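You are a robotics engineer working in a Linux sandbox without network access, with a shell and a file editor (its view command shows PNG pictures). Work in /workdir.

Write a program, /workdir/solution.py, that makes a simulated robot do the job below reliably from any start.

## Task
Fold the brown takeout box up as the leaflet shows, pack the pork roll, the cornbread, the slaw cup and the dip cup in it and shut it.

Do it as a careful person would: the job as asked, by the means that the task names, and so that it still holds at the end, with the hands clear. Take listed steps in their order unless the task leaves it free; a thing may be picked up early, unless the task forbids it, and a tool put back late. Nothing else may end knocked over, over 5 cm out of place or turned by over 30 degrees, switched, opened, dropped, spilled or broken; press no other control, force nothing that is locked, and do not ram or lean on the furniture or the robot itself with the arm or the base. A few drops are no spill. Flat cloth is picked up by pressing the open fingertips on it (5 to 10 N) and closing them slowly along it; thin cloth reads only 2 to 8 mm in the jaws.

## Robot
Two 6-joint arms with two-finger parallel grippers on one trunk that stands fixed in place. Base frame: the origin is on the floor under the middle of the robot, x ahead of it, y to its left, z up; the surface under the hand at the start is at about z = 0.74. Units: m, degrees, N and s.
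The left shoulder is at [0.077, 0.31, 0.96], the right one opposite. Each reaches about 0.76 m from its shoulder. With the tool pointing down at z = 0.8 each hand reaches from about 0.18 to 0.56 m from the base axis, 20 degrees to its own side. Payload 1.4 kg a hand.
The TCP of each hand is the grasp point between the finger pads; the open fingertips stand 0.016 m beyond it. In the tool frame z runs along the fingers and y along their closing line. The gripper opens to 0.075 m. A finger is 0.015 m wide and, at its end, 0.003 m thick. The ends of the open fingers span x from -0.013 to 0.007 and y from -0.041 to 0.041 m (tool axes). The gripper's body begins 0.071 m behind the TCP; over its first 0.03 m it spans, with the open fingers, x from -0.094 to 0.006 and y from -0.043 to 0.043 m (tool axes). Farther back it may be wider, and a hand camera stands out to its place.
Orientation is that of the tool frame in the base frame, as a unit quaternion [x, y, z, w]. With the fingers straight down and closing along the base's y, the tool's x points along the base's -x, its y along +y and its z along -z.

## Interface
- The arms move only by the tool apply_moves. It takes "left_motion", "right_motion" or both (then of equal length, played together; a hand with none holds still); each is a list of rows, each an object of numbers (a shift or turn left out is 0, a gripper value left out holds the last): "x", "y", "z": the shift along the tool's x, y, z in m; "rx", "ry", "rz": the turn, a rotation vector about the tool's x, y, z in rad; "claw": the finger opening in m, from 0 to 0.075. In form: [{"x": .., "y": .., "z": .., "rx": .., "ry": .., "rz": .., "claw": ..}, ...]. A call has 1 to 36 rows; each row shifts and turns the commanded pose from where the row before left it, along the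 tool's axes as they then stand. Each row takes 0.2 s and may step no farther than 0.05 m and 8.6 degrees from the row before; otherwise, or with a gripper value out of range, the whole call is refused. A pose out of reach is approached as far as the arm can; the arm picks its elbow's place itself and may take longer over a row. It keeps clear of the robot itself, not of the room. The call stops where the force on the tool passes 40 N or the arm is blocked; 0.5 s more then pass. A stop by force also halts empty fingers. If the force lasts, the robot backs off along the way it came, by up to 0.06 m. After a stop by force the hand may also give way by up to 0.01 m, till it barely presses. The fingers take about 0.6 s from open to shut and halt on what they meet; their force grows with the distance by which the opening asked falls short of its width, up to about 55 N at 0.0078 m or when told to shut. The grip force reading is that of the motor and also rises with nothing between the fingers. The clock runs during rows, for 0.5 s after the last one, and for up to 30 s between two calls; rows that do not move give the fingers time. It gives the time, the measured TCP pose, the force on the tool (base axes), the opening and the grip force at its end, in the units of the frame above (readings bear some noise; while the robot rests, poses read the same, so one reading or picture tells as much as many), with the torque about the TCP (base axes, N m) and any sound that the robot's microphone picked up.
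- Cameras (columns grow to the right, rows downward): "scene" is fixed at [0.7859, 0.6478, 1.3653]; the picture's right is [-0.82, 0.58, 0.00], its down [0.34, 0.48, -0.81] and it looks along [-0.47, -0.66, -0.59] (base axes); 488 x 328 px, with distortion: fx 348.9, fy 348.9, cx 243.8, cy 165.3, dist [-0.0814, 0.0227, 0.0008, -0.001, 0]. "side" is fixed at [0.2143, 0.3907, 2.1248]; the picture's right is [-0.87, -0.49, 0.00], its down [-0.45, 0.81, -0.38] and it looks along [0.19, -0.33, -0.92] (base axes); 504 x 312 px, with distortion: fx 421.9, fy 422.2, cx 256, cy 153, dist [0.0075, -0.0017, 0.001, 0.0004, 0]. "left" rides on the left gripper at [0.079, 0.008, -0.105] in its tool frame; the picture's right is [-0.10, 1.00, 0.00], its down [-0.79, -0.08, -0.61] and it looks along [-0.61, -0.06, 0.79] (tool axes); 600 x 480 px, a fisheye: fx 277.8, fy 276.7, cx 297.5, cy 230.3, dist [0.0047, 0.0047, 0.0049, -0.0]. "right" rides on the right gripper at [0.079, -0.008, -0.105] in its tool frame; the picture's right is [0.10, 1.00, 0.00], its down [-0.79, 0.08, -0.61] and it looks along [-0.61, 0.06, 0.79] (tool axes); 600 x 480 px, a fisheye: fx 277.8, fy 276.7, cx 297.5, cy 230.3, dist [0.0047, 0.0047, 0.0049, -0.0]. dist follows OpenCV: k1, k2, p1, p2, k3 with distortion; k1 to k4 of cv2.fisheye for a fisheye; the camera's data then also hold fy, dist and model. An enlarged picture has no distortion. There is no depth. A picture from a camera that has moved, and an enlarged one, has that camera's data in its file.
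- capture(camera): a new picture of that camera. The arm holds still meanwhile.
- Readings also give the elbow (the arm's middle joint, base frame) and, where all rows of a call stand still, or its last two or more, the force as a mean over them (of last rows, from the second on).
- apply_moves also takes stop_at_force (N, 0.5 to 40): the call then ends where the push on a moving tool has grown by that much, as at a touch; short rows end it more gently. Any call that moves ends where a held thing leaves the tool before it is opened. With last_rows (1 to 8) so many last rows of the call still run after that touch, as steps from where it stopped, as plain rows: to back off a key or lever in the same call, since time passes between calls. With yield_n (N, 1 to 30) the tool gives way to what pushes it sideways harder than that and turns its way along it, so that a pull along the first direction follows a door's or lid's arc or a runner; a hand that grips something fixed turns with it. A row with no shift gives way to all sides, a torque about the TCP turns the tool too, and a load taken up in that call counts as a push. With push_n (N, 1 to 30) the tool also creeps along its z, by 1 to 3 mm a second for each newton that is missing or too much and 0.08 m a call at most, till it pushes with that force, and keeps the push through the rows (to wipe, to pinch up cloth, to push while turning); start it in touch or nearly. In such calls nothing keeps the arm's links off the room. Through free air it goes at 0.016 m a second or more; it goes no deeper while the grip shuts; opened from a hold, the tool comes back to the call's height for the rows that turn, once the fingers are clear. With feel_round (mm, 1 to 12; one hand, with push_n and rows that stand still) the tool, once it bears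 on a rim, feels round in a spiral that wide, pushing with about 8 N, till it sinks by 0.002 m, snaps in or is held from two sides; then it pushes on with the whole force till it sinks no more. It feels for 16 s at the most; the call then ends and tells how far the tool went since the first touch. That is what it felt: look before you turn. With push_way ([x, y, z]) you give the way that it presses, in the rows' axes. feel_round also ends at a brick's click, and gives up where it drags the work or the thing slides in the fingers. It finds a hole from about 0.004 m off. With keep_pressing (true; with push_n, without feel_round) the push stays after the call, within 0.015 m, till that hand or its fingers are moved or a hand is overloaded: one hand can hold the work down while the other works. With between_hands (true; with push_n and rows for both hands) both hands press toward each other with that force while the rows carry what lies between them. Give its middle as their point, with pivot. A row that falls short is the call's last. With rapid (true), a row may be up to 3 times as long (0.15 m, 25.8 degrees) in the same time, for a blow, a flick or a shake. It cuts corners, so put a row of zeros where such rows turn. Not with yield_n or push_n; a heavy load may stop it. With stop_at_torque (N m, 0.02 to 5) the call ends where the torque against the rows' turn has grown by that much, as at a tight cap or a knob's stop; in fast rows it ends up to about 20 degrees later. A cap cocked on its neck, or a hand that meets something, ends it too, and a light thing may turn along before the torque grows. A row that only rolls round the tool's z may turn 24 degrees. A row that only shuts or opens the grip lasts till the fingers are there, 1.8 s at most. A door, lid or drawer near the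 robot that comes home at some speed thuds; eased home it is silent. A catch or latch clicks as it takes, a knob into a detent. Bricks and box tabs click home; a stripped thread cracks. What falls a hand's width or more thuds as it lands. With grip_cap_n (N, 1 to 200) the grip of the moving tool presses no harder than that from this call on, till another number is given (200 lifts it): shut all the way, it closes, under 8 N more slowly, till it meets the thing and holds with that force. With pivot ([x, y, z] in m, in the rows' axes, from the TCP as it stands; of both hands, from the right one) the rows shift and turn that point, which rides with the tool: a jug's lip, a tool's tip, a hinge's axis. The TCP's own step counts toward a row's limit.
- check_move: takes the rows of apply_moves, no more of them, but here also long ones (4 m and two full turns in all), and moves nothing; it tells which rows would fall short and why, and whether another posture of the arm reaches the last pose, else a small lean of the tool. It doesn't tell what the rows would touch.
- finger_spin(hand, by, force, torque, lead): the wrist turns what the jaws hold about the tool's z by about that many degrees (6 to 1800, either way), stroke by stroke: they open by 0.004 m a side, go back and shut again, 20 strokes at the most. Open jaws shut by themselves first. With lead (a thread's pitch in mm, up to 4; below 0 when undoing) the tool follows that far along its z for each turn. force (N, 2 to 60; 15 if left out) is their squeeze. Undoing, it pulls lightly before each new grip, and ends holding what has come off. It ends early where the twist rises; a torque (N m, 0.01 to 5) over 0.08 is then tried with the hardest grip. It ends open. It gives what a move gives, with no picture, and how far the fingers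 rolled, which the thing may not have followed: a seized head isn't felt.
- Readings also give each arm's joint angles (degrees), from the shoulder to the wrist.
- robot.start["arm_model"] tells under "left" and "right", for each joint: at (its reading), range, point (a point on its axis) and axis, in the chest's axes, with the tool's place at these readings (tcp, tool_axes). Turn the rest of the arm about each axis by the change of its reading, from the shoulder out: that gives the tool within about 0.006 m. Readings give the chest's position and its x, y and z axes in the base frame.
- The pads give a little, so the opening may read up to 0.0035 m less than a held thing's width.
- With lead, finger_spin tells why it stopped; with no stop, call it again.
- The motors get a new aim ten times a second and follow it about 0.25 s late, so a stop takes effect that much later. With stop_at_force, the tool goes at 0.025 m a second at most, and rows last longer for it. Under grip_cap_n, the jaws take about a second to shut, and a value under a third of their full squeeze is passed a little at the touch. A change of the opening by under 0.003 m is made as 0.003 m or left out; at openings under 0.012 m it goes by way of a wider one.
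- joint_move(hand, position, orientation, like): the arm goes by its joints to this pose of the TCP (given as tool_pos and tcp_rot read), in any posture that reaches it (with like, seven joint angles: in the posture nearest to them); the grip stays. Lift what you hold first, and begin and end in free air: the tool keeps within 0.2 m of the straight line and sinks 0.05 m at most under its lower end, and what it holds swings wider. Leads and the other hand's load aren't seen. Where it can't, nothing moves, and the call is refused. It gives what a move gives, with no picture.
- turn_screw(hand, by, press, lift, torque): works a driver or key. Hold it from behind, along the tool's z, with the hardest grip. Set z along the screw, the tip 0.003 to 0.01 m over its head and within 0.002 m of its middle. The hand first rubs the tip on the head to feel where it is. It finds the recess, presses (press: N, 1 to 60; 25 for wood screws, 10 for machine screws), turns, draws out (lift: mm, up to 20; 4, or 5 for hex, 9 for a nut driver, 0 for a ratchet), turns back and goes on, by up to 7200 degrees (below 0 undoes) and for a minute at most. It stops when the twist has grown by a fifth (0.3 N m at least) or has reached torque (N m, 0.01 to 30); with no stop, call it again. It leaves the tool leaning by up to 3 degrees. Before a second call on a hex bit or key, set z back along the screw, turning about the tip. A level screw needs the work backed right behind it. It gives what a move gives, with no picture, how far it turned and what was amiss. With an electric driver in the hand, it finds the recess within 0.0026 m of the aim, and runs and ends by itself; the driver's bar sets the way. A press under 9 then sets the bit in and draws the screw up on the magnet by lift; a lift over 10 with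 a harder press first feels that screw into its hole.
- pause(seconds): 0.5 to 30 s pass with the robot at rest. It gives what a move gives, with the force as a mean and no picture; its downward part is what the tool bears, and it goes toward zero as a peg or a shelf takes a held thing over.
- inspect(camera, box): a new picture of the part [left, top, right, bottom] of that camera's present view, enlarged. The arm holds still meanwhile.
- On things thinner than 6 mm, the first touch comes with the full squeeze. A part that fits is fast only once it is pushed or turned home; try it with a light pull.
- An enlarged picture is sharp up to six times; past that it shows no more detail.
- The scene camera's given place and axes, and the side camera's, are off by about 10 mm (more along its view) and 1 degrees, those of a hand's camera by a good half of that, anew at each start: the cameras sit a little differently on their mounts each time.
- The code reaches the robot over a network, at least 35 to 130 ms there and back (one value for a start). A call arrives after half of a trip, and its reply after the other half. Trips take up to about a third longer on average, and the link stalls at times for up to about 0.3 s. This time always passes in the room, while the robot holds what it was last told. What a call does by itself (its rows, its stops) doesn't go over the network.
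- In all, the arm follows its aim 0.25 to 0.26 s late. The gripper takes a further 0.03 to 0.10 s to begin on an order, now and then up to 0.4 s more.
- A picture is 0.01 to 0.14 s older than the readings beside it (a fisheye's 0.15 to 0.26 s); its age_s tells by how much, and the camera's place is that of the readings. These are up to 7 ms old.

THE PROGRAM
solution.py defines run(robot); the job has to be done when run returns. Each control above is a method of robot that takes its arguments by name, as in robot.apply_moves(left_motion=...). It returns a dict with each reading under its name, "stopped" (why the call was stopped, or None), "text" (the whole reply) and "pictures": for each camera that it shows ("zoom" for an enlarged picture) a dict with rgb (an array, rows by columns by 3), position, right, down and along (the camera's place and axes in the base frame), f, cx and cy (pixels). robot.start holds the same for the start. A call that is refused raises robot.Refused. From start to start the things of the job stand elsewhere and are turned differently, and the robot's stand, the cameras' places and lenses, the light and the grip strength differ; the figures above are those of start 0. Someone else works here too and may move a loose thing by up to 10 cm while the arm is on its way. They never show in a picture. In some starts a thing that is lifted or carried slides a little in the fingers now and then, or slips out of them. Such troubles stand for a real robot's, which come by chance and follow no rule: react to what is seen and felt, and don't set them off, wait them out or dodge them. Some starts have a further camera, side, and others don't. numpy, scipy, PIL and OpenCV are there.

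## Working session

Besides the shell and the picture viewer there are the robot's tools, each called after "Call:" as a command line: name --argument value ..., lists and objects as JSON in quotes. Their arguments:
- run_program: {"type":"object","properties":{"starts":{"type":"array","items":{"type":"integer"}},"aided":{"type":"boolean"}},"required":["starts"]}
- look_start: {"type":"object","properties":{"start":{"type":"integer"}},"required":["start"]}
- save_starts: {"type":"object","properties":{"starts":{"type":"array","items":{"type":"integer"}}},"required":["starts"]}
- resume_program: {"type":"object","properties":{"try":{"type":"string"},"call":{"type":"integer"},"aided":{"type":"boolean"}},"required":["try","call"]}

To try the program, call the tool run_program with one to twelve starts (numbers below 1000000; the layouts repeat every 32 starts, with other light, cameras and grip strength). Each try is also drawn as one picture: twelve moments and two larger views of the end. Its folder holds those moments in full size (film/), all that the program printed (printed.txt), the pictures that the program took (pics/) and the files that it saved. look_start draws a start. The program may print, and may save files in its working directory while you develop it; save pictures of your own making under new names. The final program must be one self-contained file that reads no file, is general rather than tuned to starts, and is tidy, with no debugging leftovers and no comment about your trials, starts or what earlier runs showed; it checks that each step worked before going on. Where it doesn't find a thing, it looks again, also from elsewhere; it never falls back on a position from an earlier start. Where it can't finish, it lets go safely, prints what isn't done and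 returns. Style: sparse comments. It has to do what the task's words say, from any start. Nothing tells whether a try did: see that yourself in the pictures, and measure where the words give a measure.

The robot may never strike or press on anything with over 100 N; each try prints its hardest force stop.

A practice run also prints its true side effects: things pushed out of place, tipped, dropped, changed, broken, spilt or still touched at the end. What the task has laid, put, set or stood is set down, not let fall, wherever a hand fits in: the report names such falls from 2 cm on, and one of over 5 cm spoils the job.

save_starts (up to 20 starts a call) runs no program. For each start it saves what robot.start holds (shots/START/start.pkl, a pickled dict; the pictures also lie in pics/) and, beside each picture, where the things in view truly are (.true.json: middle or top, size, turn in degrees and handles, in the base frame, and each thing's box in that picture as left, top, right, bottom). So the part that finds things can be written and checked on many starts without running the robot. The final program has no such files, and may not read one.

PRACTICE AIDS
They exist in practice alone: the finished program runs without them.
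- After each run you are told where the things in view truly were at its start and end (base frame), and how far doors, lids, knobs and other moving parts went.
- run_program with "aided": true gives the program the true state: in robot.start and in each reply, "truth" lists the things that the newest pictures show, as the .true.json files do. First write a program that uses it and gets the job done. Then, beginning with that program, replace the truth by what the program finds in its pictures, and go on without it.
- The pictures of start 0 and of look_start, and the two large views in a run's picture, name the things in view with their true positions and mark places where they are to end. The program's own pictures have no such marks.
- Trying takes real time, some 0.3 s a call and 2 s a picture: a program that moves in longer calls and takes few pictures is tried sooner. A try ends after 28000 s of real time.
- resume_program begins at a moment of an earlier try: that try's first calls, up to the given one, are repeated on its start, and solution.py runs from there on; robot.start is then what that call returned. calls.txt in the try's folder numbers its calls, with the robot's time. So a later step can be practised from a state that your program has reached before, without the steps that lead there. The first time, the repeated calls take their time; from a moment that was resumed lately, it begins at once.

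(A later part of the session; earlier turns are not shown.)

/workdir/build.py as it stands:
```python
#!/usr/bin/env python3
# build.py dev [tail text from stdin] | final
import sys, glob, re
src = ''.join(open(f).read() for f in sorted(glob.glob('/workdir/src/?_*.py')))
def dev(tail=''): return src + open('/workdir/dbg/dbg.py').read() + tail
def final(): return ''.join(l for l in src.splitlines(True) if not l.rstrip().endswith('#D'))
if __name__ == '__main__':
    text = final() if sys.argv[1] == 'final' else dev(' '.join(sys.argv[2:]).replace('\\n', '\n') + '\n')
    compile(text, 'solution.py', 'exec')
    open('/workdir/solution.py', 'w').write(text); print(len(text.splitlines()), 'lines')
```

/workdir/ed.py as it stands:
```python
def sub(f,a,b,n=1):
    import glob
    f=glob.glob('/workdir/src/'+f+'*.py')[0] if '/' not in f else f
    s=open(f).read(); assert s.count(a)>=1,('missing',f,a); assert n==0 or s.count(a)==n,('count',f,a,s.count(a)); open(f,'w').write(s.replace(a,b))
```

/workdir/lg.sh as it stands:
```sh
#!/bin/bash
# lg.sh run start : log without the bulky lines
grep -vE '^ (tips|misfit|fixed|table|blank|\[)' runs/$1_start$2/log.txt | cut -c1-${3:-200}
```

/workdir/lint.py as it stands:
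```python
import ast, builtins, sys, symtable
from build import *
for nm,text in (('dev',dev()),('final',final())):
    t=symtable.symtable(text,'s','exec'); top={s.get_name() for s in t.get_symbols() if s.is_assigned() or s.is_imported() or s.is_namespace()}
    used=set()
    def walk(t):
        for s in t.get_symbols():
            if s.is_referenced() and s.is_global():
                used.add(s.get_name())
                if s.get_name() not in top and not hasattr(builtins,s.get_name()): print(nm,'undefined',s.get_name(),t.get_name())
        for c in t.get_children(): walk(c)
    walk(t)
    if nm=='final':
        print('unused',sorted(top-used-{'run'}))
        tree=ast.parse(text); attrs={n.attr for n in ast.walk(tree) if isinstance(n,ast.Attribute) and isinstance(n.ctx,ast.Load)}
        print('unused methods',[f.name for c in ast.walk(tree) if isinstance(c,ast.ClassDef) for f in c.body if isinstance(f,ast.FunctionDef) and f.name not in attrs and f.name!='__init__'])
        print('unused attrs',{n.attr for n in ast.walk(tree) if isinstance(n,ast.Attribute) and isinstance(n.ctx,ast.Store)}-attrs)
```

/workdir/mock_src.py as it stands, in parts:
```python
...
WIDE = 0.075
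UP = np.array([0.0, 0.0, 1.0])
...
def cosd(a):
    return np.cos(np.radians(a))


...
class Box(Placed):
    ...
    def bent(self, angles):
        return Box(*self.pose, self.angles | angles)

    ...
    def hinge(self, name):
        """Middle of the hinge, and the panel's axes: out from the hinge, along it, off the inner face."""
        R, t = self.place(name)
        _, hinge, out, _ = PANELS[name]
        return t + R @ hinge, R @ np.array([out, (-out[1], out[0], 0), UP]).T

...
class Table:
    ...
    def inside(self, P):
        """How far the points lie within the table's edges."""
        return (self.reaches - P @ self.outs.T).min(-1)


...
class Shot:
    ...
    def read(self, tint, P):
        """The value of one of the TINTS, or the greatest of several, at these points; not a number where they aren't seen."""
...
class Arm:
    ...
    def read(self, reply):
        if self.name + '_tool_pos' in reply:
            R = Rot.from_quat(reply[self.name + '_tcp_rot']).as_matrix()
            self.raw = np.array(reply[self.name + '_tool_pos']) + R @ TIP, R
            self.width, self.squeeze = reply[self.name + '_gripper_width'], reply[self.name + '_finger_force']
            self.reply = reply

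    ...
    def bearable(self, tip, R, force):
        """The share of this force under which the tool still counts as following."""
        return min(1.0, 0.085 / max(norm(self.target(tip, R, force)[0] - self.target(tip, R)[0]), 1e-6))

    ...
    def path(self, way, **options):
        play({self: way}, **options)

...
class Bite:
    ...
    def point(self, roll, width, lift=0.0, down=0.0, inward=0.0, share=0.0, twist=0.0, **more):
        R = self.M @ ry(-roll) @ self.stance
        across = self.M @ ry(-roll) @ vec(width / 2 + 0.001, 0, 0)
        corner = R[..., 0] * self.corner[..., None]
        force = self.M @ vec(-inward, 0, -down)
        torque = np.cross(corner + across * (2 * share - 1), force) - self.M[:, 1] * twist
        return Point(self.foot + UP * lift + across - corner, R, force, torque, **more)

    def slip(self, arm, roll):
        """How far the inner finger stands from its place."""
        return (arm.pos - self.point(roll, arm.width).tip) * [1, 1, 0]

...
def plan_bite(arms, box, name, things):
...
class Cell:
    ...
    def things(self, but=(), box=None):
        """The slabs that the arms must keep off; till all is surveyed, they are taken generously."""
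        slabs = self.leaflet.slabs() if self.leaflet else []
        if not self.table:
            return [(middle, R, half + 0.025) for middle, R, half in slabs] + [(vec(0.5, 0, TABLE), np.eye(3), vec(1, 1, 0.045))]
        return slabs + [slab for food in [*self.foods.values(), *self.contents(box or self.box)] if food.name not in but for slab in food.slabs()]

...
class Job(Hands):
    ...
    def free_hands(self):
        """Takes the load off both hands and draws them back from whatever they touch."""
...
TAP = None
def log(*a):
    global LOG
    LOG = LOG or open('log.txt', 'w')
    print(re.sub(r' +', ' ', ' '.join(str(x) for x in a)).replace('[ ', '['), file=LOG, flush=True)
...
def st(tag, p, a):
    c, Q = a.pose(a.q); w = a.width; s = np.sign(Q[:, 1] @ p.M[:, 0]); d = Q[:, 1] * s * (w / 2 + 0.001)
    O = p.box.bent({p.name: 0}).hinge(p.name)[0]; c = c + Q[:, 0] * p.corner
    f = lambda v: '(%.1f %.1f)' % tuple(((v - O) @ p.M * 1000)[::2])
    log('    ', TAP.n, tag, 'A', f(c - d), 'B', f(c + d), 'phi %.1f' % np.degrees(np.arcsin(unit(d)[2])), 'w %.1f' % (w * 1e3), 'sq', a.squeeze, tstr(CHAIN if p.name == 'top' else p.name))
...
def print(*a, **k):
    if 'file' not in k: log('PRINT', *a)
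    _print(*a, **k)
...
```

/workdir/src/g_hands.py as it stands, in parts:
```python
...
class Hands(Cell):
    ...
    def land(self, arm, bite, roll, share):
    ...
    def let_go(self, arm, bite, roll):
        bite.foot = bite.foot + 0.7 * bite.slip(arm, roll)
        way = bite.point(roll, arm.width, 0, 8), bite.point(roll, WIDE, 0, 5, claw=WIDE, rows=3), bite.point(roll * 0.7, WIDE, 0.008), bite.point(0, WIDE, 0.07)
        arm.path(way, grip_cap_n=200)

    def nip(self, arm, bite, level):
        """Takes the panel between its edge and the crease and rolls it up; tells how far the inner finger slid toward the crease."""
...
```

```bash
cd /workdir && f(){ ./lg.sh 088 $1 175 | grep -E '^==|PRINT|LOOK|nip|pair|haul|drag|try|!!|carry|END|no way' | sed -E 's/ (near|far|nbe|nfe|fbe|ffe|top|front|inner|back|lid)=/ \1=/g'; }; echo "--- 3"; f 3 | sed -n '/== near back ear/,$p' | head -24 | cut -c1-170; echo "--- 9"; f 9 | head -48 | cut -c1-150
```

```text
--- 3
== near back ear (try 1) call 530 t 706 cpu 67 [428.8 -168.6 135.1]
 try near back ear [450. -190. 127.] cost 3.42 merit 0.68
 haul 1.00 right 1 [428.8 -168.6 135.1] [450. -190. 127.]
 LOOK 546 True err [0.5 -1.4 -0.1] near=82/82 nbe=-12/-12 nfe=82/81 far=81/81 fbe=83/84 ffe=85/? 
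 pair 0.68 near back ear right z [0.1 -0.1 -1. ] x [-1. 0.1 -0.1] pin [50. -120.] [-0.6 0.4 -0.6]
 LOOK 575 True err [0.1 -1.4 0.1] near=79/78 nbe=83/? nfe=83/81 far=81/? fbe=84/84 ffe=85/? 
== near (try 4) call 575 t 769 cpu 75 [453. -187.7 127.9]
PRINT Stopped: the step "near" does not succeed. Not done: near, far, top, pack, far wing, near wing, flap, back, shut.
END call 575 t 768.6 cpu 75 mem 174 front=0 top=-0 inner=0 back=-0 lid=0 flap=0 near=78 nbe=83 nfe=81 nw=0 far=81 fbe=84 ffe=82 fw=0
--- 9
== near (try 1) call 65 t 96 cpu 8 [450.3 84.3 183.2]
 try near [430. 10. 183.2] cost 3.56 merit 0.78
 haul -inf None 1 [450.3 84.3 183.2] [430. 10. 183.2]
 drag 1.00 left
 LOOK 82 True err [0. -0.2 -0.2] 
 nip 0.84 near left level -2.0 top 40 [0. 0.4 -0.9] [0. -0.9 -0.4]
 LOOK 96 True err [0.3 -0.3 0.1] 
 nip 0.84 near left level -2.9 top 40 [0. 0.4 -0.9] [0. -0.9 -0.4]
 LOOK 109 True err [0.9 -0.6 -0.5] 
 nip 0.84 near left level -2.0 top 40 [0. 0.4 -0.9] [0. -0.9 -0.4]
 LOOK 123 True err [0. -0.6 -0.3] 
 nip 0.85 near left level -2.9 top 40 [0. 0.3 -1. ] [0. -1. -0.3]
 LOOK 136 True err [0.6 -0.6 0.2] 
 nip 0.85 near left level -3.8 top 40 [0. 0.3 -1. ] [0. -1. -0.3]
 LOOK 149 True err [0.5 0. -0.4] 
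 nip 0.87 near left level -2.9 top 40 [0. 0.3 -1. ] [0. -1. -0.3]
 LOOK 161 True err [0.2 -0.6 -0. ] 
 nip 0.89 near left level -3.8 top 40 [0. 0.3 -1. ] [0. -1. -0.3]
 LOOK 174 True err [-0. -0.4 0.2] 
 nip 0.89 near left level -2.9 top 40 [0. 0.3 -1. ] [0. -1. -0.3]
 LOOK 187 True err [0.3 -0.2 0.4] 
PRINT Trouble at the step "near": the near panel stays flat
 LOOK 193 True err [0.6 -0.7 0.4] 
== near (try 2) call 197 t 252 cpu 22 [410.9 27.6 185.6]
 nip 0.89 near left level -2.0 top 40 [0. 0.3 -1. ] [0. -1. -0.3]
 LOOK 210 True err [0.2 -0.4 -0.4] 
 nip 0.89 near left level -2.9 top 40 [0. 0.3 -1. ] [0. -1. -0.3]
 LOOK 224 True err [0.5 0.1 -0.1] 
 nip 0.89 near left level -3.8 top 40 [0. 0.3 -1. ] [0. -1. -0.3]
 LOOK 237 True err [0.1 -0.5 0.1] 
 nip 0.91 near left level -2.9 top 40 [0. 0.1 -1. ] [0. -1. -0.1]
 LOOK 251 True err [-0.1 -0.1 -0.4] near=6/5 
 nip 0.91 near left level -2.9 top 40 [0. 0.1 -1. ] [0. -1. -0.1]
 LOOK 265 True err [0.6 -0.4 0.5] near=9/8 
 nip 0.89 near left level -2.9 top 40 [0. 0.1 -1. ] [0. -1. -0.1]
 LOOK 280 True err [-0.1 0.3 -0.4] near=15/15 
 pair 0.59 near right z [0.2 -0.6 -0.8] x [0.4 0.7 -0.5] pin [-40. 0.] [0.2 0.7 -0.6]
 LOOK 309 True err [1. -0.8 -0.3] near=17/? nbe=-0/? nfe=-0/0 
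== near (try 3) call 309 t 391 cpu 33 [389.3 30.5 187.9]
 try near [410. 10. 187.9] cost 3.47 merit 0.72
 haul -inf None 1 [389.3 30.5 187.9] [410. 10. 187.9]
 drag 1.00 right
 LOOK 323 True err [0.3 0.3 0.1] near=17/16 nbe=-0/0 nfe=0/0 
 pair 0.78 near right z [-0.1 -0.3 -0.9] x [0.1 0.9 -0.3] pin [-40. 0.] [0.3 0.7 -0.6]
 !! 329 apply_moves right hand out of reach, approached as far as the arm can: row 13 (row 13: the arm would meet the robot's body; short by 0.006 m a
 !! 353 joint_move 
 LOOK 361 True err [0.1 -0.9 0.3] near=86/? nbe=-16/-17 nfe=-16/-17 
== far (try 1) call 361 t 465 cpu 45 [408.4 14.4 188.5]
```

```bash
cd /workdir && ./lg.sh 088 9 150 | grep -E '^ [0-9]+ (press|close|top) ' | head -33 | sed 's/<[^>]*>//' | paste - - - | sed -E 's/ +/ /g' | cut -c1-230;  ./lg.sh 088 9 150 | sed -n '/pair 0.59/,/LOOK/p'; ./lg.sh 088 9 260 | sed -n '/== far (try 1)/,$p' | grep -E '^==|PRINT|nip|!!|drag|press|END' | head -24; grep -E "^ ?misfit" -A1 runs/088_start9/log.txt | cut -c1-420; ./lg.sh 088 3 150 | grep -E '^==|PRINT|haul' | head -30
```

```text
 89 press A (-8.9 -0.2) B (67.9 -2.7) phi -1.8 w 74.9 sq 0.0 near=0	 90 close A (-3.7 -0.5) B (56.3 -2.6) phi -2.0 w 58.1 sq 0.8 near=0	 91 top A (-3.5 -1.1) B (39.0 34.3) phi 39.8 w 53.3 sq 0.0 near=0
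 102 press A (-10.4 1.6) B (66.3 -2.4) phi -3.0 w 74.8 sq 0.1 near=0	 103 close A (-0.9 -0.6) B (58.8 -2.9) phi -2.2 w 57.7 sq 0.0 near=0	 104 top A (-2.0 -1.0) B (41.2 34.8) phi 39.6 w 54.0 sq 0.1 near=0
 116 press A (-9.3 -0.0) B (67.5 -2.6) phi -1.9 w 74.9 sq 0.1 near=0	 117 close A (-4.4 -0.5) B (55.8 -2.8) phi -2.2 w 58.2 sq 1.7 near=0	 118 top A (-4.8 -1.2) B (37.9 34.2) phi 39.7 w 53.5 sq 0.1 near=0
 129 press A (-10.4 0.8) B (66.1 -2.6) phi -2.5 w 74.5 sq 0.1 near=0	 130 close A (-1.9 0.0) B (57.9 -2.4) phi -2.3 w 57.8 sq 1.6 near=0	 131 top A (-2.8 -0.8) B (40.2 35.1) phi 39.9 w 54.0 sq 0.0 near=0
 142 press A (-9.7 2.4) B (67.0 -2.6) phi -3.7 w 74.8 sq 0.1 near=0	 143 close A (2.3 -0.0) B (61.8 -2.3) phi -2.2 w 57.5 sq 0.1 near=0	 144 top A (2.7 -0.6) B (45.2 35.5) phi 40.4 w 53.8 sq 0.1 near=0
 154 press A (-9.2 0.9) B (67.3 -2.5) phi -2.6 w 74.6 sq 0.1 near=0	 155 close A (-2.2 -0.3) B (57.4 -2.9) phi -2.4 w 57.7 sq 0.3 near=0	 156 top A (-2.8 -1.2) B (39.9 34.8) phi 40.0 w 53.9 sq 0.1 near=0
 167 press A (-12.0 2.8) B (64.6 -2.6) phi -4.0 w 74.8 sq 0.0 near=0	 168 close A (0.8 -0.2) B (60.7 -3.0) phi -2.6 w 58.0 sq 1.3 near=0	 169 top A (1.3 -1.7) B (43.3 34.1) phi 40.4 w 53.2 sq 0.1 near=0
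 180 press A (-10.4 1.4) B (66.3 -2.9) phi -3.2 w 74.8 sq 0.1 near=0	 181 close A (-0.2 -0.4) B (59.7 -2.9) phi -2.4 w 58.0 sq 1.3 near=0	 182 top A (-0.7 -1.3) B (41.7 34.1) phi 39.8 w 53.2 sq 0.0 near=0
 203 press A (-10.5 -0.5) B (66.4 -3.0) phi -1.9 w 74.9 sq 0.1 near=0	 204 close A (-3.9 -0.8) B (56.3 -2.9) phi -2.0 w 58.2 sq 1.9 near=0	 205 top A (-3.4 -1.3) B (39.0 34.6) phi 40.2 w 53.6 sq 0.1 near=0
 217 press A (-12.2 1.5) B (64.0 -2.6) phi -3.1 w 74.3 sq 0.0 near=0	 218 close A (-1.8 -0.3) B (57.7 -2.8) phi -2.4 w 57.5 sq 0.5 near=0	 219 top A (-2.5 -1.1) B (40.5 34.4) phi 39.5 w 53.8 sq 0.1 near=0
 230 press A (-10.2 2.1) B (66.1 -3.0) phi -3.8 w 74.5 sq 0.1 near=0	 231 close A (1.6 -0.6) B (61.1 -3.0) phi -2.4 w 57.5 sq 0.5 near=0	 232 top A (1.2 -1.9) B (43.7 34.3) phi 40.4 w 53.8 sq 0.1 near=0
 pair 0.59 near right z [0.2 -0.6 -0.8] x [0.4 0.7 -0.5] pin [-40. 0.] [0.2 0.7 -0.6]
 pin left [1.4 3.4 -4.8]
 glance right 57 0.98 54 [2.5 -0.9 0.7]
 290 near 15 err [-5 -2 -1] pin [3 2] <388 33 188> near=15 nfe=0
 291 near 33 err [-1 -1 -2] pin [3 2] <388 33 188> near=24 nfe=0
 292 near 50 err [-7 0 3] pin [1 0] <388 33 188> near=16 nfe=0
 293 near 67 err [-7 -6 4] pin [1 1] <388 33 188> near=16 nfe=0
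 294 near 84 err [-5 1 0] pin [1 1] <388 33 188> near=16 nfe=0
 295 near 102 err [-3 2 -2] pin [1 1] <388 33 188> near=16 nfe=0
 296 near 119 err [0 2 -2] pin [1 1] <388 33 188> near=16 nfe=0
 297 near 136 err [5 4 -4] pin [1 1] <388 33 188> near=16 nfe=0
 crease short -19.7 a 157.9 sunk 0.0 [1.2 -0. 5.6] <388 33 188> near=16
 crease short -36.8 a 177.4 sunk 19.5 [-4. 0. 11.2] <388 33 188> near=16
 held <388 33 188> near=16
 fit 0.97 580
 LOOK 309 True err [1. -0.8 -0.3] near=17/? nbe=-0/? nfe=-0/0 
== far (try 1) call 361 t 465 cpu 45 [408.4 14.4 188.5]
 nip 0.80 far left level -2.0 top 40 [0. -0.4 -0.9] [0. 0.9 -0.4]
 384 press A (-11.4 -1.3) B (65.6 -4.0) phi -2.1 w 75.0 sq 0.2 <389 14 180> far=0
 nip 0.80 far left level -2.9 top 40 [0. -0.4 -0.9] [0. 0.9 -0.4]
 398 press A (-10.5 -0.0) B (66.2 -4.1) phi -3.0 w 74.8 sq 0.1 <389 15 180> far=0
 nip 0.80 far left level -3.8 top 40 [0. -0.4 -0.9] [0. 0.9 -0.4]
 412 press A (-11.2 1.0) B (65.4 -4.1) phi -3.8 w 74.8 sq 0.0 <391 16 180> far=0
 !! 414 apply_moves stopped in row 13 (left hand): the arm was blocked (hand on something outside); the commanded pose is now the measured one
PRINT Trouble at the step "far": the left arm was held up (stopped in row 13 (left hand): the arm was blocked (hand on something outside); the commanded pose is now the measured one)
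 !! 416 joint_move 
== far (try 2) call 426 t 545 cpu 58 [393.8 13.9 179.9]
 nip 0.80 far left level -2.0 top 40 [0. -0.4 -0.9] [0. 0.9 -0.4]
 433 press A (-10.9 -1.2) B (65.5 -3.8) phi -1.9 w 74.5 sq 0.2 <392 16 180> far=0
 nip 0.80 far left level -2.9 top 40 [0. -0.4 -0.9] [0. 0.9 -0.4]
 447 press A (-11.2 -0.2) B (65.0 -3.7) phi -2.6 w 74.3 sq 0.1 <392 17 180> far=0
 !! 449 apply_moves stopped in row 13 (left hand): the arm was blocked (hand on something outside); the commanded pose is now the measured one
PRINT Trouble at the step "far": the left arm was held up (stopped in row 13 (left hand): the arm was blocked (hand on something outside); the commanded pose is now the measured one)
 !! 451 joint_move 
== far (try 3) call 461 t 586 cpu 65 [396.9 15.4 179.5]
 nip 0.80 far left level -2.0 top 40 [0. -0.4 -0.9] [0. 0.9 -0.4]
 466 press A (-12.2 -0.7) B (64.1 -3.5) phi -2.1 w 74.3 sq 0.1 <395 18 179> far=0
 nip 0.80 far left level -2.9 top 40 [0. -0.4 -0.9] [0. 0.9 -0.4]
 478 press A (-11.6 -0.3) B (64.6 -3.9) phi -2.7 w 74.3 sq 0.0 <394 18 179> far=0
 nip 0.80 far left level -3.8 top 40 [0. -0.4 -0.9] [0. 0.9 -0.4]
 misfit 0.35 [8, 8] [450.3 84.3 183.2] [-0.2 0.4 -0.1 -0.2 0. -2.2 -0.2 0.3 -0. -0. -1.9 -0.1 0.4 -0.4 -1.1 0.7 0.4 0.6 -0.2 -0.1 0.7 0.2 -0.2 0.5 -0.3] [0.3 -0.1 0.3 0.1 -0.2 0.5 0.2 -0.3 -0.3 0.4 -2.1 0.1 -0.3 0.8 -0.5 0. 0. 0.7 -0.2 0.5 -0. 0.3 -0.2 0.7 -0.3]
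 fixed scene 105 [10.5 -8.1 3.6] [0.9 0.5 0.5]
== near (try 1) call 65 t 94 cpu 8 [304.9 -148.3 137.8]
 haul -inf None 1 [304.9 -148.3 137.8] [410. -150. 137.8]
PRINT Trouble at the step "near": the near panel stays flat
== near (try 2) call 226 t 288 cpu 22 [359.9 -126.6 140.7]
 haul -inf None 1 [359.9 -126.6 140.7] [410. -150. 140.7]
== far (try 1) call 293 t 378 cpu 32 [399.7 -144.3 140.2]
== far front ear (try 1) call 376 t 481 cpu 40 [403.9 -147.5 139.6]
 haul 1.00 right 1 [403.9 -147.5 139.6] [350. -110. 111.]
== near (try 3) call 423 t 552 cpu 52 [353.6 -109. 111. ]
 haul 1.00 right 1 [353.6 -109. 111. ] [430. -170. 135.]
== near front ear (try 1) call 470 t 620 cpu 60 [428.7 -168.5 135.1]
== far back ear (try 1) call 500 t 663 cpu 64 [428.4 -168.6 135.1]
== near back ear (try 1) call 530 t 706 cpu 67 [428.8 -168.6 135.1]
 haul 1.00 right 1 [428.8 -168.6 135.1] [450. -190. 127.]
== near (try 4) call 575 t 769 cpu 75 [453. -187.7 127.9]
PRINT Stopped: the step "near" does not succeed. Not done: near, far, top, pack, far wing, near wing, flap, back, shut.
```

```bash
cd /workdir && cat > nipstat.py <<'E'
import re,sys,glob
rows=[]
for d in sorted(sum((glob.glob('runs/%s_start*'%r) for r in sys.argv[1:]),[])):
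    L=open(d+'/log.txt').read().split('\n')
    for i,l in enumerate(L):
        m=re.match(r' nip (\S+) (.+?) (left|right) level (\S+) top (\d+) \[(.*?)\] \[(.*?)\]',l)
        if not m: continue
        name=m[2]; key={'far wing':'fw','near wing':'nw'}.get(name,name); seg=[]
        for x in L[i+1:i+14]:
            if x.startswith(' nip'): break
            seg.append(x)
        def get(tag):
            for x in seg:
                g=re.match(r' \d+ %s A \((\S+) (\S+)\) B \((\S+) (\S+)\) phi (\S+) w (\S+) sq (\S+)(?: <(\S+) (\S+) (\d+).*?>)?'%tag,x)
                if g:
                    a=re.search(r' %s=(-?\d+)'%key,x); return [float(v) if v else 0 for v in g.groups()]+[int(a[1]) if a else -99]
        p,c,t=get('press'),get('close'),get('top')
        look=next((x for x in seg if 'LOOK' in x),'')
        a=re.search(r' %s=-?\d+/(-?\d+)'%key,look)
        if not(p and c and t): continue
        z=[float(v) for v in m[6].split()]; x=[float(v) for v in m[7].split()]
        rows.append((d[5:],name,m[3],float(m[4]),z[1],x[1],p,c,t,int(a[1]) if a else 0))
import collections
G=collections.OrderedDict()
for r in rows: G.setdefault((r[0],r[1]),[]).append(r)
for k,v in G.items():
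    print(k[0].replace('_start','/'),k[1],'|',' '.join(('%s%+.1f%s '%(r[2][0].upper(),r[4],'+-'[r[5]<0]) if i==0 or (r[2],r[4])!=(v[i-1][2],v[i-1][4]) else '')+'[%.0f q%.0f %d>%d]'%(r[3],r[7][6],r[8][-1],r[9]) for i,r in enumerate(v)))
E
python3 nipstat.py 088 087
```

```text
087/1 near | R+0.0+ [-3 q3 7>7] [-2 q7 16>16]
087/1 far | R+0.0- [-2 q8 12>12]
087/10 near | R+0.0+ [-2 q9 14>14] [-2 q3 58>26]
087/10 far | R+0.0- [-2 q10 15>15]
087/17 near | R-0.1- [-2 q4 41>16] [-2 q4 56>25]
087/17 far | R+0.0+ [-2 q4 7>7] [-2 q6 19>19]
087/2 near | R-0.3+ [-2 q3 15>15]
087/2 far | R+0.0- [-2 q5 15>15]
087/3 near | R+0.0+ [-2 q6 7>7] [-2 q7 18>18]
087/3 far | R+0.0- [-2 q6 3>3] [-2 q3 13>13]
087/5 near | R+0.0+ [-2 q7 14>14] [-2 q5 52>23]
087/5 far | R+0.0- [-2 q5 11>11] [-2 q6 49>21]
088/1 near | R+0.0+ [-2 q5 11>11] [-2 q7 49>21]
088/1 far | R+0.0- [-2 q5 9>9] [-2 q6 17>17]
088/1 top | L-0.4+ [-2 q3 28>8] [-2 q2 34>11] [-2 q5 36>13] L-0.1+ [-2 q5 43>17] [-2 q4 46>19] L-0.4+ [-2 q4 45>20]
088/10 near | R+0.0+ [-2 q6 14>14]
088/10 far | R+0.0- [-2 q7 15>15]
088/12 near | R+0.0+ [-2 q3 6>6] [-2 q4 13>13] [-2 q6 51>22]
088/12 far | R+0.0- [-2 q6 0>0] [-3 q0 0>0] [-4 q2 9>9] [-4 q5 13>13] [-4 q2 47>20]
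088/13 near | R+0.0+ [-2 q6 17>17]
088/13 far | R+0.0- [-2 q8 13>13] [-2 q5 19>19]
088/13 top | R-0.1+ [-2 q3 4>4] [-2 q2 10>10] [-2 q0 38>14] [-2 q4 42>16] [-2 q6 45>18]
088/17 near | R-0.1- [-2 q6 40>15]
088/17 far | R+0.1- [-2 q5 9>9] [-2 q3 13>13] [-2 q6 18>18]
088/17 top | R-0.4+ [-2 q1 5>5] [-2 q4 10>10] [-2 q6 38>14] [-2 q5 42>16] [-2 q6 45>19] [-2 q3 48>21]
088/2 near | R-0.4+ [-2 q8 16>16]
088/2 far | R+0.0- [-2 q7 13>13] [-2 q5 51>22]
088/2 top | R-0.3+ [-2 q3 6>6] [-2 q1 10>10] [-2 q4 37>14] [-2 q6 43>17] [-2 q5 47>20]
088/3 near | R+0.0+ [-2 q6 4>4] [-2 q3 5>5] [-3 q0 6>6] [-4 q1 6>6] [-3 q1 5>5] [-4 q2 5>5] [-3 q1 5>5] [-4 q0 5>5] [-2 q4 16>16]
088/3 far | R+0.0- [-2 q6 0>0] [-3 q6 6>6] [-3 q0 13>13]
088/5 near | R+0.0+ [-2 q6 13>13]
088/5 far | R+0.0- [-2 q6 6>6] [-2 q4 13>13]
088/5 top | R-0.3+ [-2 q0 8>8] [-2 q0 38>14] [-2 q4 43>17] [-2 q6 46>20] [-2 q6 49>22]
088/7 near | R+0.0+ [-2 q5 5>5] [-3 q0 6>6] [-3 q3 11>11] [-3 q4 16>16]
088/7 far | R+0.0- [-2 q7 0>0] [-3 q0 0>0] [-4 q0 0>0] [-3 q0 3>3] [-3 q0 4>4] [-4 q0 4>4] [-3 q1 4>4] [-4 q1 4>4] [-2 q5 4>4] [-3 q2 5>5] [-4 q0 4>4] [-3 q2 6>6] [-3 q0 15>15]
088/7 top | L-0.4+ [-2 q4 0>0] L-0.3+ [-3 q1 0>0] L-0.1+ [-4 q0 0>0] L-0.4+ [-3 q0 0>0] L-0.3+ [-4 q2 1>0] L-0.4+ [-3 q2 0>0] L-0.3+ [-4 q1 0>0] [-3 q1 1>0] R-0.3+ [-2 q0 1>0] R-0.5+ [-3 q0 0>0] [-4 q0 0>0] [-3 q0 2>0] [-4 q0 0>0] [-3 q0 1>0] [-4 q0 1>0] L-0.4+ [-2 q3 0>0] L-0.3+ [-3 q0 2>0] [-4 q0 0>0] [-5 q0 0>0] [-4 q0 0>0] [-3 q0 1>0] L-0.4+ [-4 q0 1>0] L-0.3+ [-3 q1 1>0]
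088/9 near | L+0.4- [-2 q1 0>0] [-3 q0 0>0] [-2 q2 0>0] L+0.3- [-3 q2 0>0] [-4 q0 0>0] [-3 q0 0>0] [-4 q1 0>0] [-3 q1 0>0] [-2 q2 0>0] [-3 q0 0>0] [-4 q0 0>0] L+0.1- [-3 q1 5>5] [-3 q2 8>8] [-3 q4 15>15]
088/9 far | L-0.4+ [-2 q4 0>0] [-3 q0 0>0] [-2 q4 0>0] [-2 q3 0>0] [-3 q0 0>0]
```

```bash
cd /workdir && grep -n "def nip" -A34 dev/act.py | cut -c1-190; for f in $(grep -l "grip_cap_n" runs/0[0-5]*/solution.py 2>/dev/null | head -60); do echo -n "$(echo $f | cut -c6-8): "; grep -ho "grip_cap_n=[a-z0-9_.]*" $f | sort -u | tr '\n' ' '; echo; done | uniq -f1 | head -20
```

```text
014: grip_cap_n=6 
015: grip_cap_n=cap 
020: grip_cap_n=200 grip_cap_n=cap 
023: grip_cap_n=cap 
026: grip_cap_n=200 grip_cap_n=cap 
028: grip_cap_n=cap 
036: grip_cap_n=4 grip_cap_n=cap 
041: grip_cap_n=30 grip_cap_n=4 grip_cap_n=cap 
042: grip_cap_n=4 grip_cap_n=cap 
045: grip_cap_n=30 grip_cap_n=4 grip_cap_n=cap 
047: grip_cap_n=30 grip_cap_n=cap 
050: grip_cap_n=30 grip_cap_n=4 grip_cap_n=cap 
051: grip_cap_n=3 grip_cap_n=30 grip_cap_n=4 grip_cap_n=cap 
054: grip_cap_n=200 grip_cap_n=30 grip_cap_n=cap 
```

```bash
cd /workdir && python3 - <<'E'
from ed import sub
sub('d',"self.claw, self.adrift, self.moving, self.watched, self.clicks = self.width, False, False, None, 0","self.claw, self.adrift, self.moving, self.watched, self.clicks = WIDE, False, False, None, 0")
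sub('d',"arm.claw = arm.claw if claw is None else float(claw)","arm.claw = arm.claw if claw is None else float(np.clip(claw, 0, WIDE))")
E
cat > x_nip.txt <<'E'
def nip_v(job, arm, bite, v):
    angle, top = bite.box.angles[bite.name], bite.top
    roll, share = (-2, 0.4) if angle < 7 else (min(2, -2 + angle / 8), 0)
    if v == 'A': return job.nip(arm, bite, -2)
    more = 0.004 if bite.name != 'top' else 0.003
    bite.foot = bite.foot - bite.M[:, 0] * more; bite.behind += more
    job.land(arm, bite, roll, share)
    st('press', bite, arm)
    reach = bite.length * cosd(angle)
    width = reach + bite.behind - 0.001
    if v in 'BC':
        cap, down = {'B': (8, 18), 'C': (13, 22)}[v]
        arm.path([bite.point(roll, width, 0, 12, 0, share, claw=reach + 0.002, rows=6)], grip_cap_n=5)
        st('close', bite, arm)
        width = arm.width
        bite.foot = bite.foot + 0.7 * bite.slip(arm, roll)
        down *= arm.bearable(*bite.point(top / 2, width)[:2], -UP * down)
        way = [bite.point(roll, width, 0, down, 1, share, rows=2), bite.point(roll + 0.5, width, 0, down, 1, claw=reach - 0.002, rows=2)]
        way += [bite.point(r, width - 0.001, 0, down - r / 12, 1 - r / 20, 0, 0.2) for r in np.linspace(4, top, 7)]
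        arm.path(way + [way[-1]._replace(rows=2)], grip_cap_n=cap)
    else:
        width -= 0.003
        arm.path([bite.point(roll, width, 0, 9, 0, share, claw=width, rows=4)], grip_cap_n=200)
        st('close', bite, arm)
        bite.foot = bite.foot + 0.7 * bite.slip(arm, roll)
        way = [bite.point(roll, width, 0, 18, 1, share, rows=2), bite.point(roll + 0.5, width, 0, 18, 1, claw=width - 0.0032, rows=1)]
        for k, r in enumerate(np.linspace(4, top, 7)):
            w = width - 0.0032 * (1 + min(3, (k + 1) // 2 + (k > 0)))
            way.append(bite.point(r, w + 0.002, 0, 18 - r / 12, 1 - r / 20, 0, 0.2, claw=w))
        arm.path(way + [way[-1]._replace(rows=2)])
    st('top', bite, arm)
    job.let_go(arm, bite, top)

def EXTRA(job):
    k = int(abs(job.box.c[0] * 7000 + job.box.c[1] * 3000)) % 4
    for rnd in range(3):
        for name in ('top', 'near', 'far', 'near wing', 'far wing', 'flap'):
            if TAP.t > 330: return
            if job.box.angles[name] > 11: continue
            O, M = job.box.bent({name: 0}).hinge(name)
            if min(job.table.inside(O + M[:, 0] * 0.071), job.table.inside(O - M[:, 0] * 0.03)) < 0: continue
            merit, arm, bite = plan_bite(job.arms, job.box, name, job.things())
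            if merit < 0.35: continue
            k += 1; v = 'ABCD'[k % 4]
            log(' nip %.2f' % merit, name, arm.name, 'level %.1f' % (k % 4), 'top', bite.top, bite.stance[:, 2], bite.stance[:, 0])
            before = job.box.angles[name]
            try:
                nip_v(job, arm, bite, v)
            except Failed as e:
                log('FAILED', e); job.free_hands()
            job.box.angles[name] = max(job.box.angles[name], 10)
            job.look([name], hands=[arm])
            if name in TAP.now: job.box.angles[name] = TAP.now[name]
            log('RES', v, name, '%.0f %.0f' % (before, job.box.angles[name]))
E
./build.py dev "$(cat x_nip.txt)"; python3 lint.py
```

```text
2804 lines
unused ['name', 'rim_of', 'sides_of']
unused methods []
unused attrs {'squeeze'}
```

Call:
run_program --starts '[7,9,3,12,17,2,5,13,19,21,26,30]' --aided true

```text
start 7: the program ran to its end; ended at 246 s after 186 calls; force stops 0; side effects: none; picture: runs/089_start7/film.png
truly, at the start (base frame, m): brown takeout box middle [0.324, -0.173, 0.741], turned 143.0 degrees; pork roll middle [0.688, -0.054, 0.759], turned -154.0 degrees; brown takeout box inside top [0.323, -0.175, 0.743], turned 143.0 degrees; cornbread middle [0.564, 0.089, 0.757], turned 116.0 degrees; slaw cup middle [0.557, -0.166, 0.76], turned 140.0 degrees; dip cup middle [0.543, -0.003, 0.756], turned 26.0 degrees; brown takeout box back wall middle [0.253, -0.268, 0.741], turned to -0.0 degrees (shut 90.0, open 0.0); brown takeout box left side middle [0.427, -0.25, 0.741], turned to 0.0 degrees (shut 90.0, open 0.0); brown takeout box left back ear middle [0.356, -0.344, 0.741], turned to 0.0 degrees (shut 90.0, open 0.0); brown takeout box right side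 middle [0.221, -0.097, 0.741], turned to 0.0 degrees (shut 90.0, open 0.0); brown takeout box right back ear middle [0.151, -0.191, 0.741], turned to 0.0 degrees (shut 90.0, open 0.0); brown takeout box front wall middle [0.395, -0.079, 0.741], turned to -0.0 degrees (shut 90.0, open 0.0); brown takeout box lid middle [0.186, -0.359, 0.741], turned to 0.0 degrees (shut 90.0, open 0.0); brown takeout box left front ear middle [0.497, -0.156, 0.741], turned to -0.0 degrees (shut 90.0, open 0.0); brown takeout box wall top middle [0.413, -0.055, 0.741], turned to -0.0 degrees (shut 90.0, open 0.0); brown takeout box left lid wing middle [0.278, -0.432, 0.741], turned to 0.0 degrees (shut 90.0, open 0.0)
truly, at the end (base frame, m): brown takeout box middle [0.322, -0.173, 0.742], turned 146.0 degrees; pork roll middle [0.688, -0.054, 0.759], turned -154.0 degrees; brown takeout box inside top [0.321, -0.174, 0.743], turned 146.0 degrees; cornbread middle [0.564, 0.089, 0.757], turned 116.0 degrees; slaw cup middle [0.557, -0.166, 0.76], turned 140.0 degrees; dip cup middle [0.543, -0.003, 0.756], turned 26.0 degrees; brown takeout box left lid wing middle [0.286, -0.433, 0.742], turned to 0.2 degrees (shut 90.0, open 0.0); brown takeout box left back ear middle [0.36, -0.342, 0.748], turned to 0.1 degrees (shut 90.0, open 0.0); brown takeout box lid middle [0.191, -0.364, 0.741], turned to 0.1 degrees (shut 90.0, open 0.0); brown takeout box back wall middle [0.255, -0.27, 0.742], turned to -0.0 degrees (shut 90.0, open 0.0); brown takeout box lid flap middle [0.13, -0.453, 0.742], turned to 0.2 degrees (shut 90.0, open 0.0); brown takeout box left side middle [0.427, -0.245, 0.748], turned to 13.6 degrees (shut 90.0, open 0.0); brown takeout box right lid wing middle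 [0.092, -0.3, 0.742], turned to 0.1 degrees (shut 90.0, open 0.0); brown takeout box right back ear middle [0.15, -0.197, 0.742], turned to 0.1 degrees (shut 90.0, open 0.0); leaflet middle [0.615, -0.391, 0.873], turned -134.0 degrees; brown takeout box left front ear middle [0.493, -0.148, 0.748], turned to -0.0 degrees (shut 90.0, open 0.0)
truly, parts that move: brown takeout box back wall turns from 90 (shut) to 0 (open) degrees: -0 at the start, -0.3 to 0.1 on the way, -0 at the end; brown takeout box left side turns from 90 (shut) to 0 (open) degrees: 0 at the start, 0 to 13.7 on the way, 13.6 at the end; brown takeout box left back ear turns from 90 (shut) to 0 (open) degrees: 0 at the start, 0 to 0.1 on the way, 0.1 at the end; brown takeout box right side turns from 90 (shut) to 0 (open) degrees: 0 at the start, 0 to 0.1 on the way, 0.1 at the end; brown takeout box right back ear turns from 90 (shut) to 0 (open) degrees: 0 at the start, 0 to 0.1 on the way, 0.1 at the end; brown takeout box front wall turns from 90 (shut) to 0 (open) degrees: -0 at the start, -0.1 to 0.2 on the way, -0.1 at the end; brown takeout box lid turns from 90 (shut) to 0 (open) degrees: 0 at the start, -0.1 to 0.3 on the way, 0.1 at the end; brown takeout box left front ear turns from 90 (shut) to 0 (open) degrees: -0 at the start, -0 to -0 on the way, -0 at the end

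start 9: the program ran to its end; ended at 299 s after 212 calls; force stops 0; side effects: none; picture: runs/089_start9/film.png
truly, at the start (base frame, m): brown takeout box middle [0.449, 0.086, 0.741], turned -177.0 degrees; pork roll middle [0.354, 0.489, 0.759], turned -103.0 degrees; brown takeout box inside top [0.449, 0.084, 0.743], turned -177.0 degrees; cornbread middle [0.329, 0.351, 0.757], turned -164.0 degrees; slaw cup middle [0.585, 0.473, 0.76], turned -68.0 degrees; dip cup middle [0.425, 0.362, 0.756], turned 15.0 degrees; brown takeout box right back ear middle [0.328, -0.038, 0.741], turned to 0.0 degrees (shut 90.0, open 0.0); brown takeout box right side middle [0.321, 0.079, 0.741], turned to 0.0 degrees (shut 90.0, open 0.0); brown takeout box right lid wing middle [0.344, -0.155, 0.741], turned to 0.0 degrees (shut 90.0, open 0.0); brown takeout box back wall middle [0.455, -0.032, 0.741], turned to -0.0 degrees (shut 90.0, open 0.0); brown takeout box right front ear middle [0.315, 0.196, 0.741], turned to -0.0 degrees (shut 90.0, open 0.0); brown takeout box lid middle [0.462, -0.145, 0.741], turned to 0.0 degrees (shut 90.0, open 0.0); brown takeout box inner wall middle [0.44, 0.263, 0.741], turned to -0.0 degrees (shut 90.0, open 0.0); brown takeout box wall top middle [0.441, 0.234, 0.741], turned to -0.0 degrees (shut 90.0, open 0.0); brown takeout box front wall middle [0.443, 0.204, 0.741], turned to -0.0 degrees (shut 90.0, open 0.0); brown takeout box left back ear middle [0.583, -0.025, 0.741], turned to 0.0 degrees (shut 90.0, open 0.0)
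truly, at the end (base frame, m): brown takeout box middle [0.445, 0.081, 0.742], turned -179.0 degrees; pork roll middle [0.354, 0.489, 0.759], turned -103.0 degrees; brown takeout box inside top [0.445, 0.08, 0.743], turned -179.0 degrees; cornbread middle [0.329, 0.351, 0.757], turned -164.0 degrees; slaw cup middle [0.585, 0.473, 0.76], turned -68.0 degrees; dip cup middle [0.425, 0.362, 0.756], turned 15.0 degrees; brown takeout box right side middle [0.317, 0.08, 0.742], turned to 1.3 degrees (shut 90.0, open 0.0); brown takeout box right lid wing middle [0.33, -0.155, 0.742], turned to 0.1 degrees (shut 90.0, open 0.0); brown takeout box right front ear middle [0.316, 0.198, 0.742], turned to 0.2 degrees (shut 90.0, open 0.0); brown takeout box right back ear middle [0.319, -0.037, 0.742], turned to 0.1 degrees (shut 90.0, open 0.0); brown takeout box lid middle [0.448, -0.15, 0.741], turned to 0.2 degrees (shut 90.0, open 0.0); brown takeout box lid flap middle [0.449, -0.257, 0.748], turned to 16.2 degrees (shut 90.0, open 0.0); brown takeout box front wall middle [0.444, 0.2, 0.742], turned to 0.1 degrees (shut 90.0, open 0.0); brown takeout box back wall middle [0.447, -0.037, 0.742], turned to -0.2 degrees (shut 90.0, open 0.0); brown takeout box wall top middle [0.444, 0.23, 0.742], turned to 10.0 degrees (shut 90.0, open 0.0); brown takeout box inner wall middle [0.444, 0.258, 0.75], turned to 5.5 degrees (shut 90.0, open 0.0)
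truly, parts that move: brown takeout box right back ear turns from 90 (shut) to 0 (open) degrees: 0 at the start, 0 to 0.1 on the way, 0.1 at the end; brown takeout box right side turns from 90 (shut) to 0 (open) degrees: 0 at the start, 0 to 1.4 on the way, 1.3 at the end; brown takeout box right lid wing turns from 90 (shut) to 0 (open) degrees: 0 at the start, 0 to 1 on the way, 0.1 at the end; brown takeout box back wall turns from 90 (shut) to 0 (open) degrees: -0 at the start, -0.3 to 0.1 on the way, -0.2 at the end; brown takeout box right front ear turns from 90 (shut) to 0 (open) degrees: -0 at the start, -0 to 0.2 on the way, 0.2 at the end; brown takeout box lid turns from 90 (shut) to 0 (open) degrees: 0 at the start, -0.2 to 0.2 on the way, 0.2 at the end; brown takeout box inner wall turns from 90 (shut) to 0 (open) degrees: -0 at the start, -0.9 to 23.2 on the way, 5.5 at the end; brown takeout box wall top turns from 90 (shut) to 0 (open) degrees: -0 at the start, -0 to 30.5 on the way, 10 at the end

start 3: the program ran to its end; ended at 203 s after 143 calls; force stops 0; side effects: none; picture: runs/089_start3/film.png
truly, at the start (base frame, m): brown takeout box middle [0.316, -0.149, 0.741], turned 138.0 degrees; pork roll middle [0.512, 0.174, 0.759], turned -158.0 degrees; brown takeout box inside top [0.315, -0.15, 0.743], turned 138.0 degrees; cornbread middle [0.569, 0.091, 0.757], turned -64.0 degrees; slaw cup middle [0.705, 0.152, 0.76], turned -165.0 degrees; dip cup middle [0.59, -0.09, 0.756], turned -138.0 degrees; brown takeout box front wall middle [0.395, -0.061, 0.741], turned to -0.0 degrees (shut 90.0, open 0.0); brown takeout box right side middle [0.221, -0.063, 0.741], turned to 0.0 degrees (shut 90.0, open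 0.0); brown takeout box wall top middle [0.415, -0.039, 0.741], turned to -0.0 degrees (shut 90.0, open 0.0); brown takeout box right front ear middle [0.3, 0.025, 0.741], turned to -0.0 degrees (shut 90.0, open 0.0); brown takeout box inner wall middle [0.435, -0.017, 0.741], turned to -0.0 degrees (shut 90.0, open 0.0); brown takeout box back wall middle [0.236, -0.236, 0.741], turned to -0.0 degrees (shut 90.0, open 0.0); brown takeout box left side middle [0.411, -0.234, 0.741], turned to 0.0 degrees (shut 90.0, open 0.0); brown takeout box left front ear middle [0.49, -0.147, 0.741], turned to -0.0 degrees (shut 90.0, open 0.0); brown takeout box right back ear middle [0.142, -0.15, 0.741], turned to 0.0 degrees (shut 90.0, open 0.0); brown takeout box left back ear middle [0.332, -0.322, 0.741], turned to 0.0 degrees (shut 90.0, open 0.0)
truly, at the end (base frame, m): brown takeout box middle [0.304, -0.153, 0.741], turned 138.0 degrees; pork roll middle [0.512, 0.174, 0.759], turned -158.0 degrees; brown takeout box inside top [0.303, -0.154, 0.743], turned 138.0 degrees; cornbread middle [0.569, 0.091, 0.757], turned -64.0 degrees; slaw cup middle [0.705, 0.152, 0.76], turned -165.0 degrees; dip cup middle [0.59, -0.09, 0.756], turned -138.0 degrees; brown takeout box left side middle [0.399, -0.239, 0.742], turned to 1.1 degrees (shut 90.0, open 0.0); brown takeout box left front ear middle [0.478, -0.151, 0.742], turned to 0.4 degrees (shut 90.0, open 0.0); brown takeout box left back ear middle [0.32, -0.326, 0.742], turned to 0.8 degrees (shut 90.0, open 0.0); brown takeout box front wall middle [0.383, -0.065, 0.742], turned to 0.2 degrees (shut 90.0, open 0.0); brown takeout box back wall middle [0.225, -0.241, 0.741], turned to -0.0 degrees (shut 90.0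, open 0.0); brown takeout box wall top middle [0.403, -0.043, 0.742], turned to 6.3 degrees (shut 90.0, open 0.0); brown takeout box inner wall middle [0.423, -0.021, 0.745], turned to 0.1 degrees (shut 90.0, open 0.0); brown takeout box left lid wing middle [0.234, -0.406, 0.742], turned to 0.0 degrees (shut 90.0, open 0.0); leaflet middle [0.625, -0.391, 0.873], turned -135.0 degrees; brown takeout box right side middle [0.209, -0.067, 0.742], turned to 0.1 degrees (shut 90.0, open 0.0)
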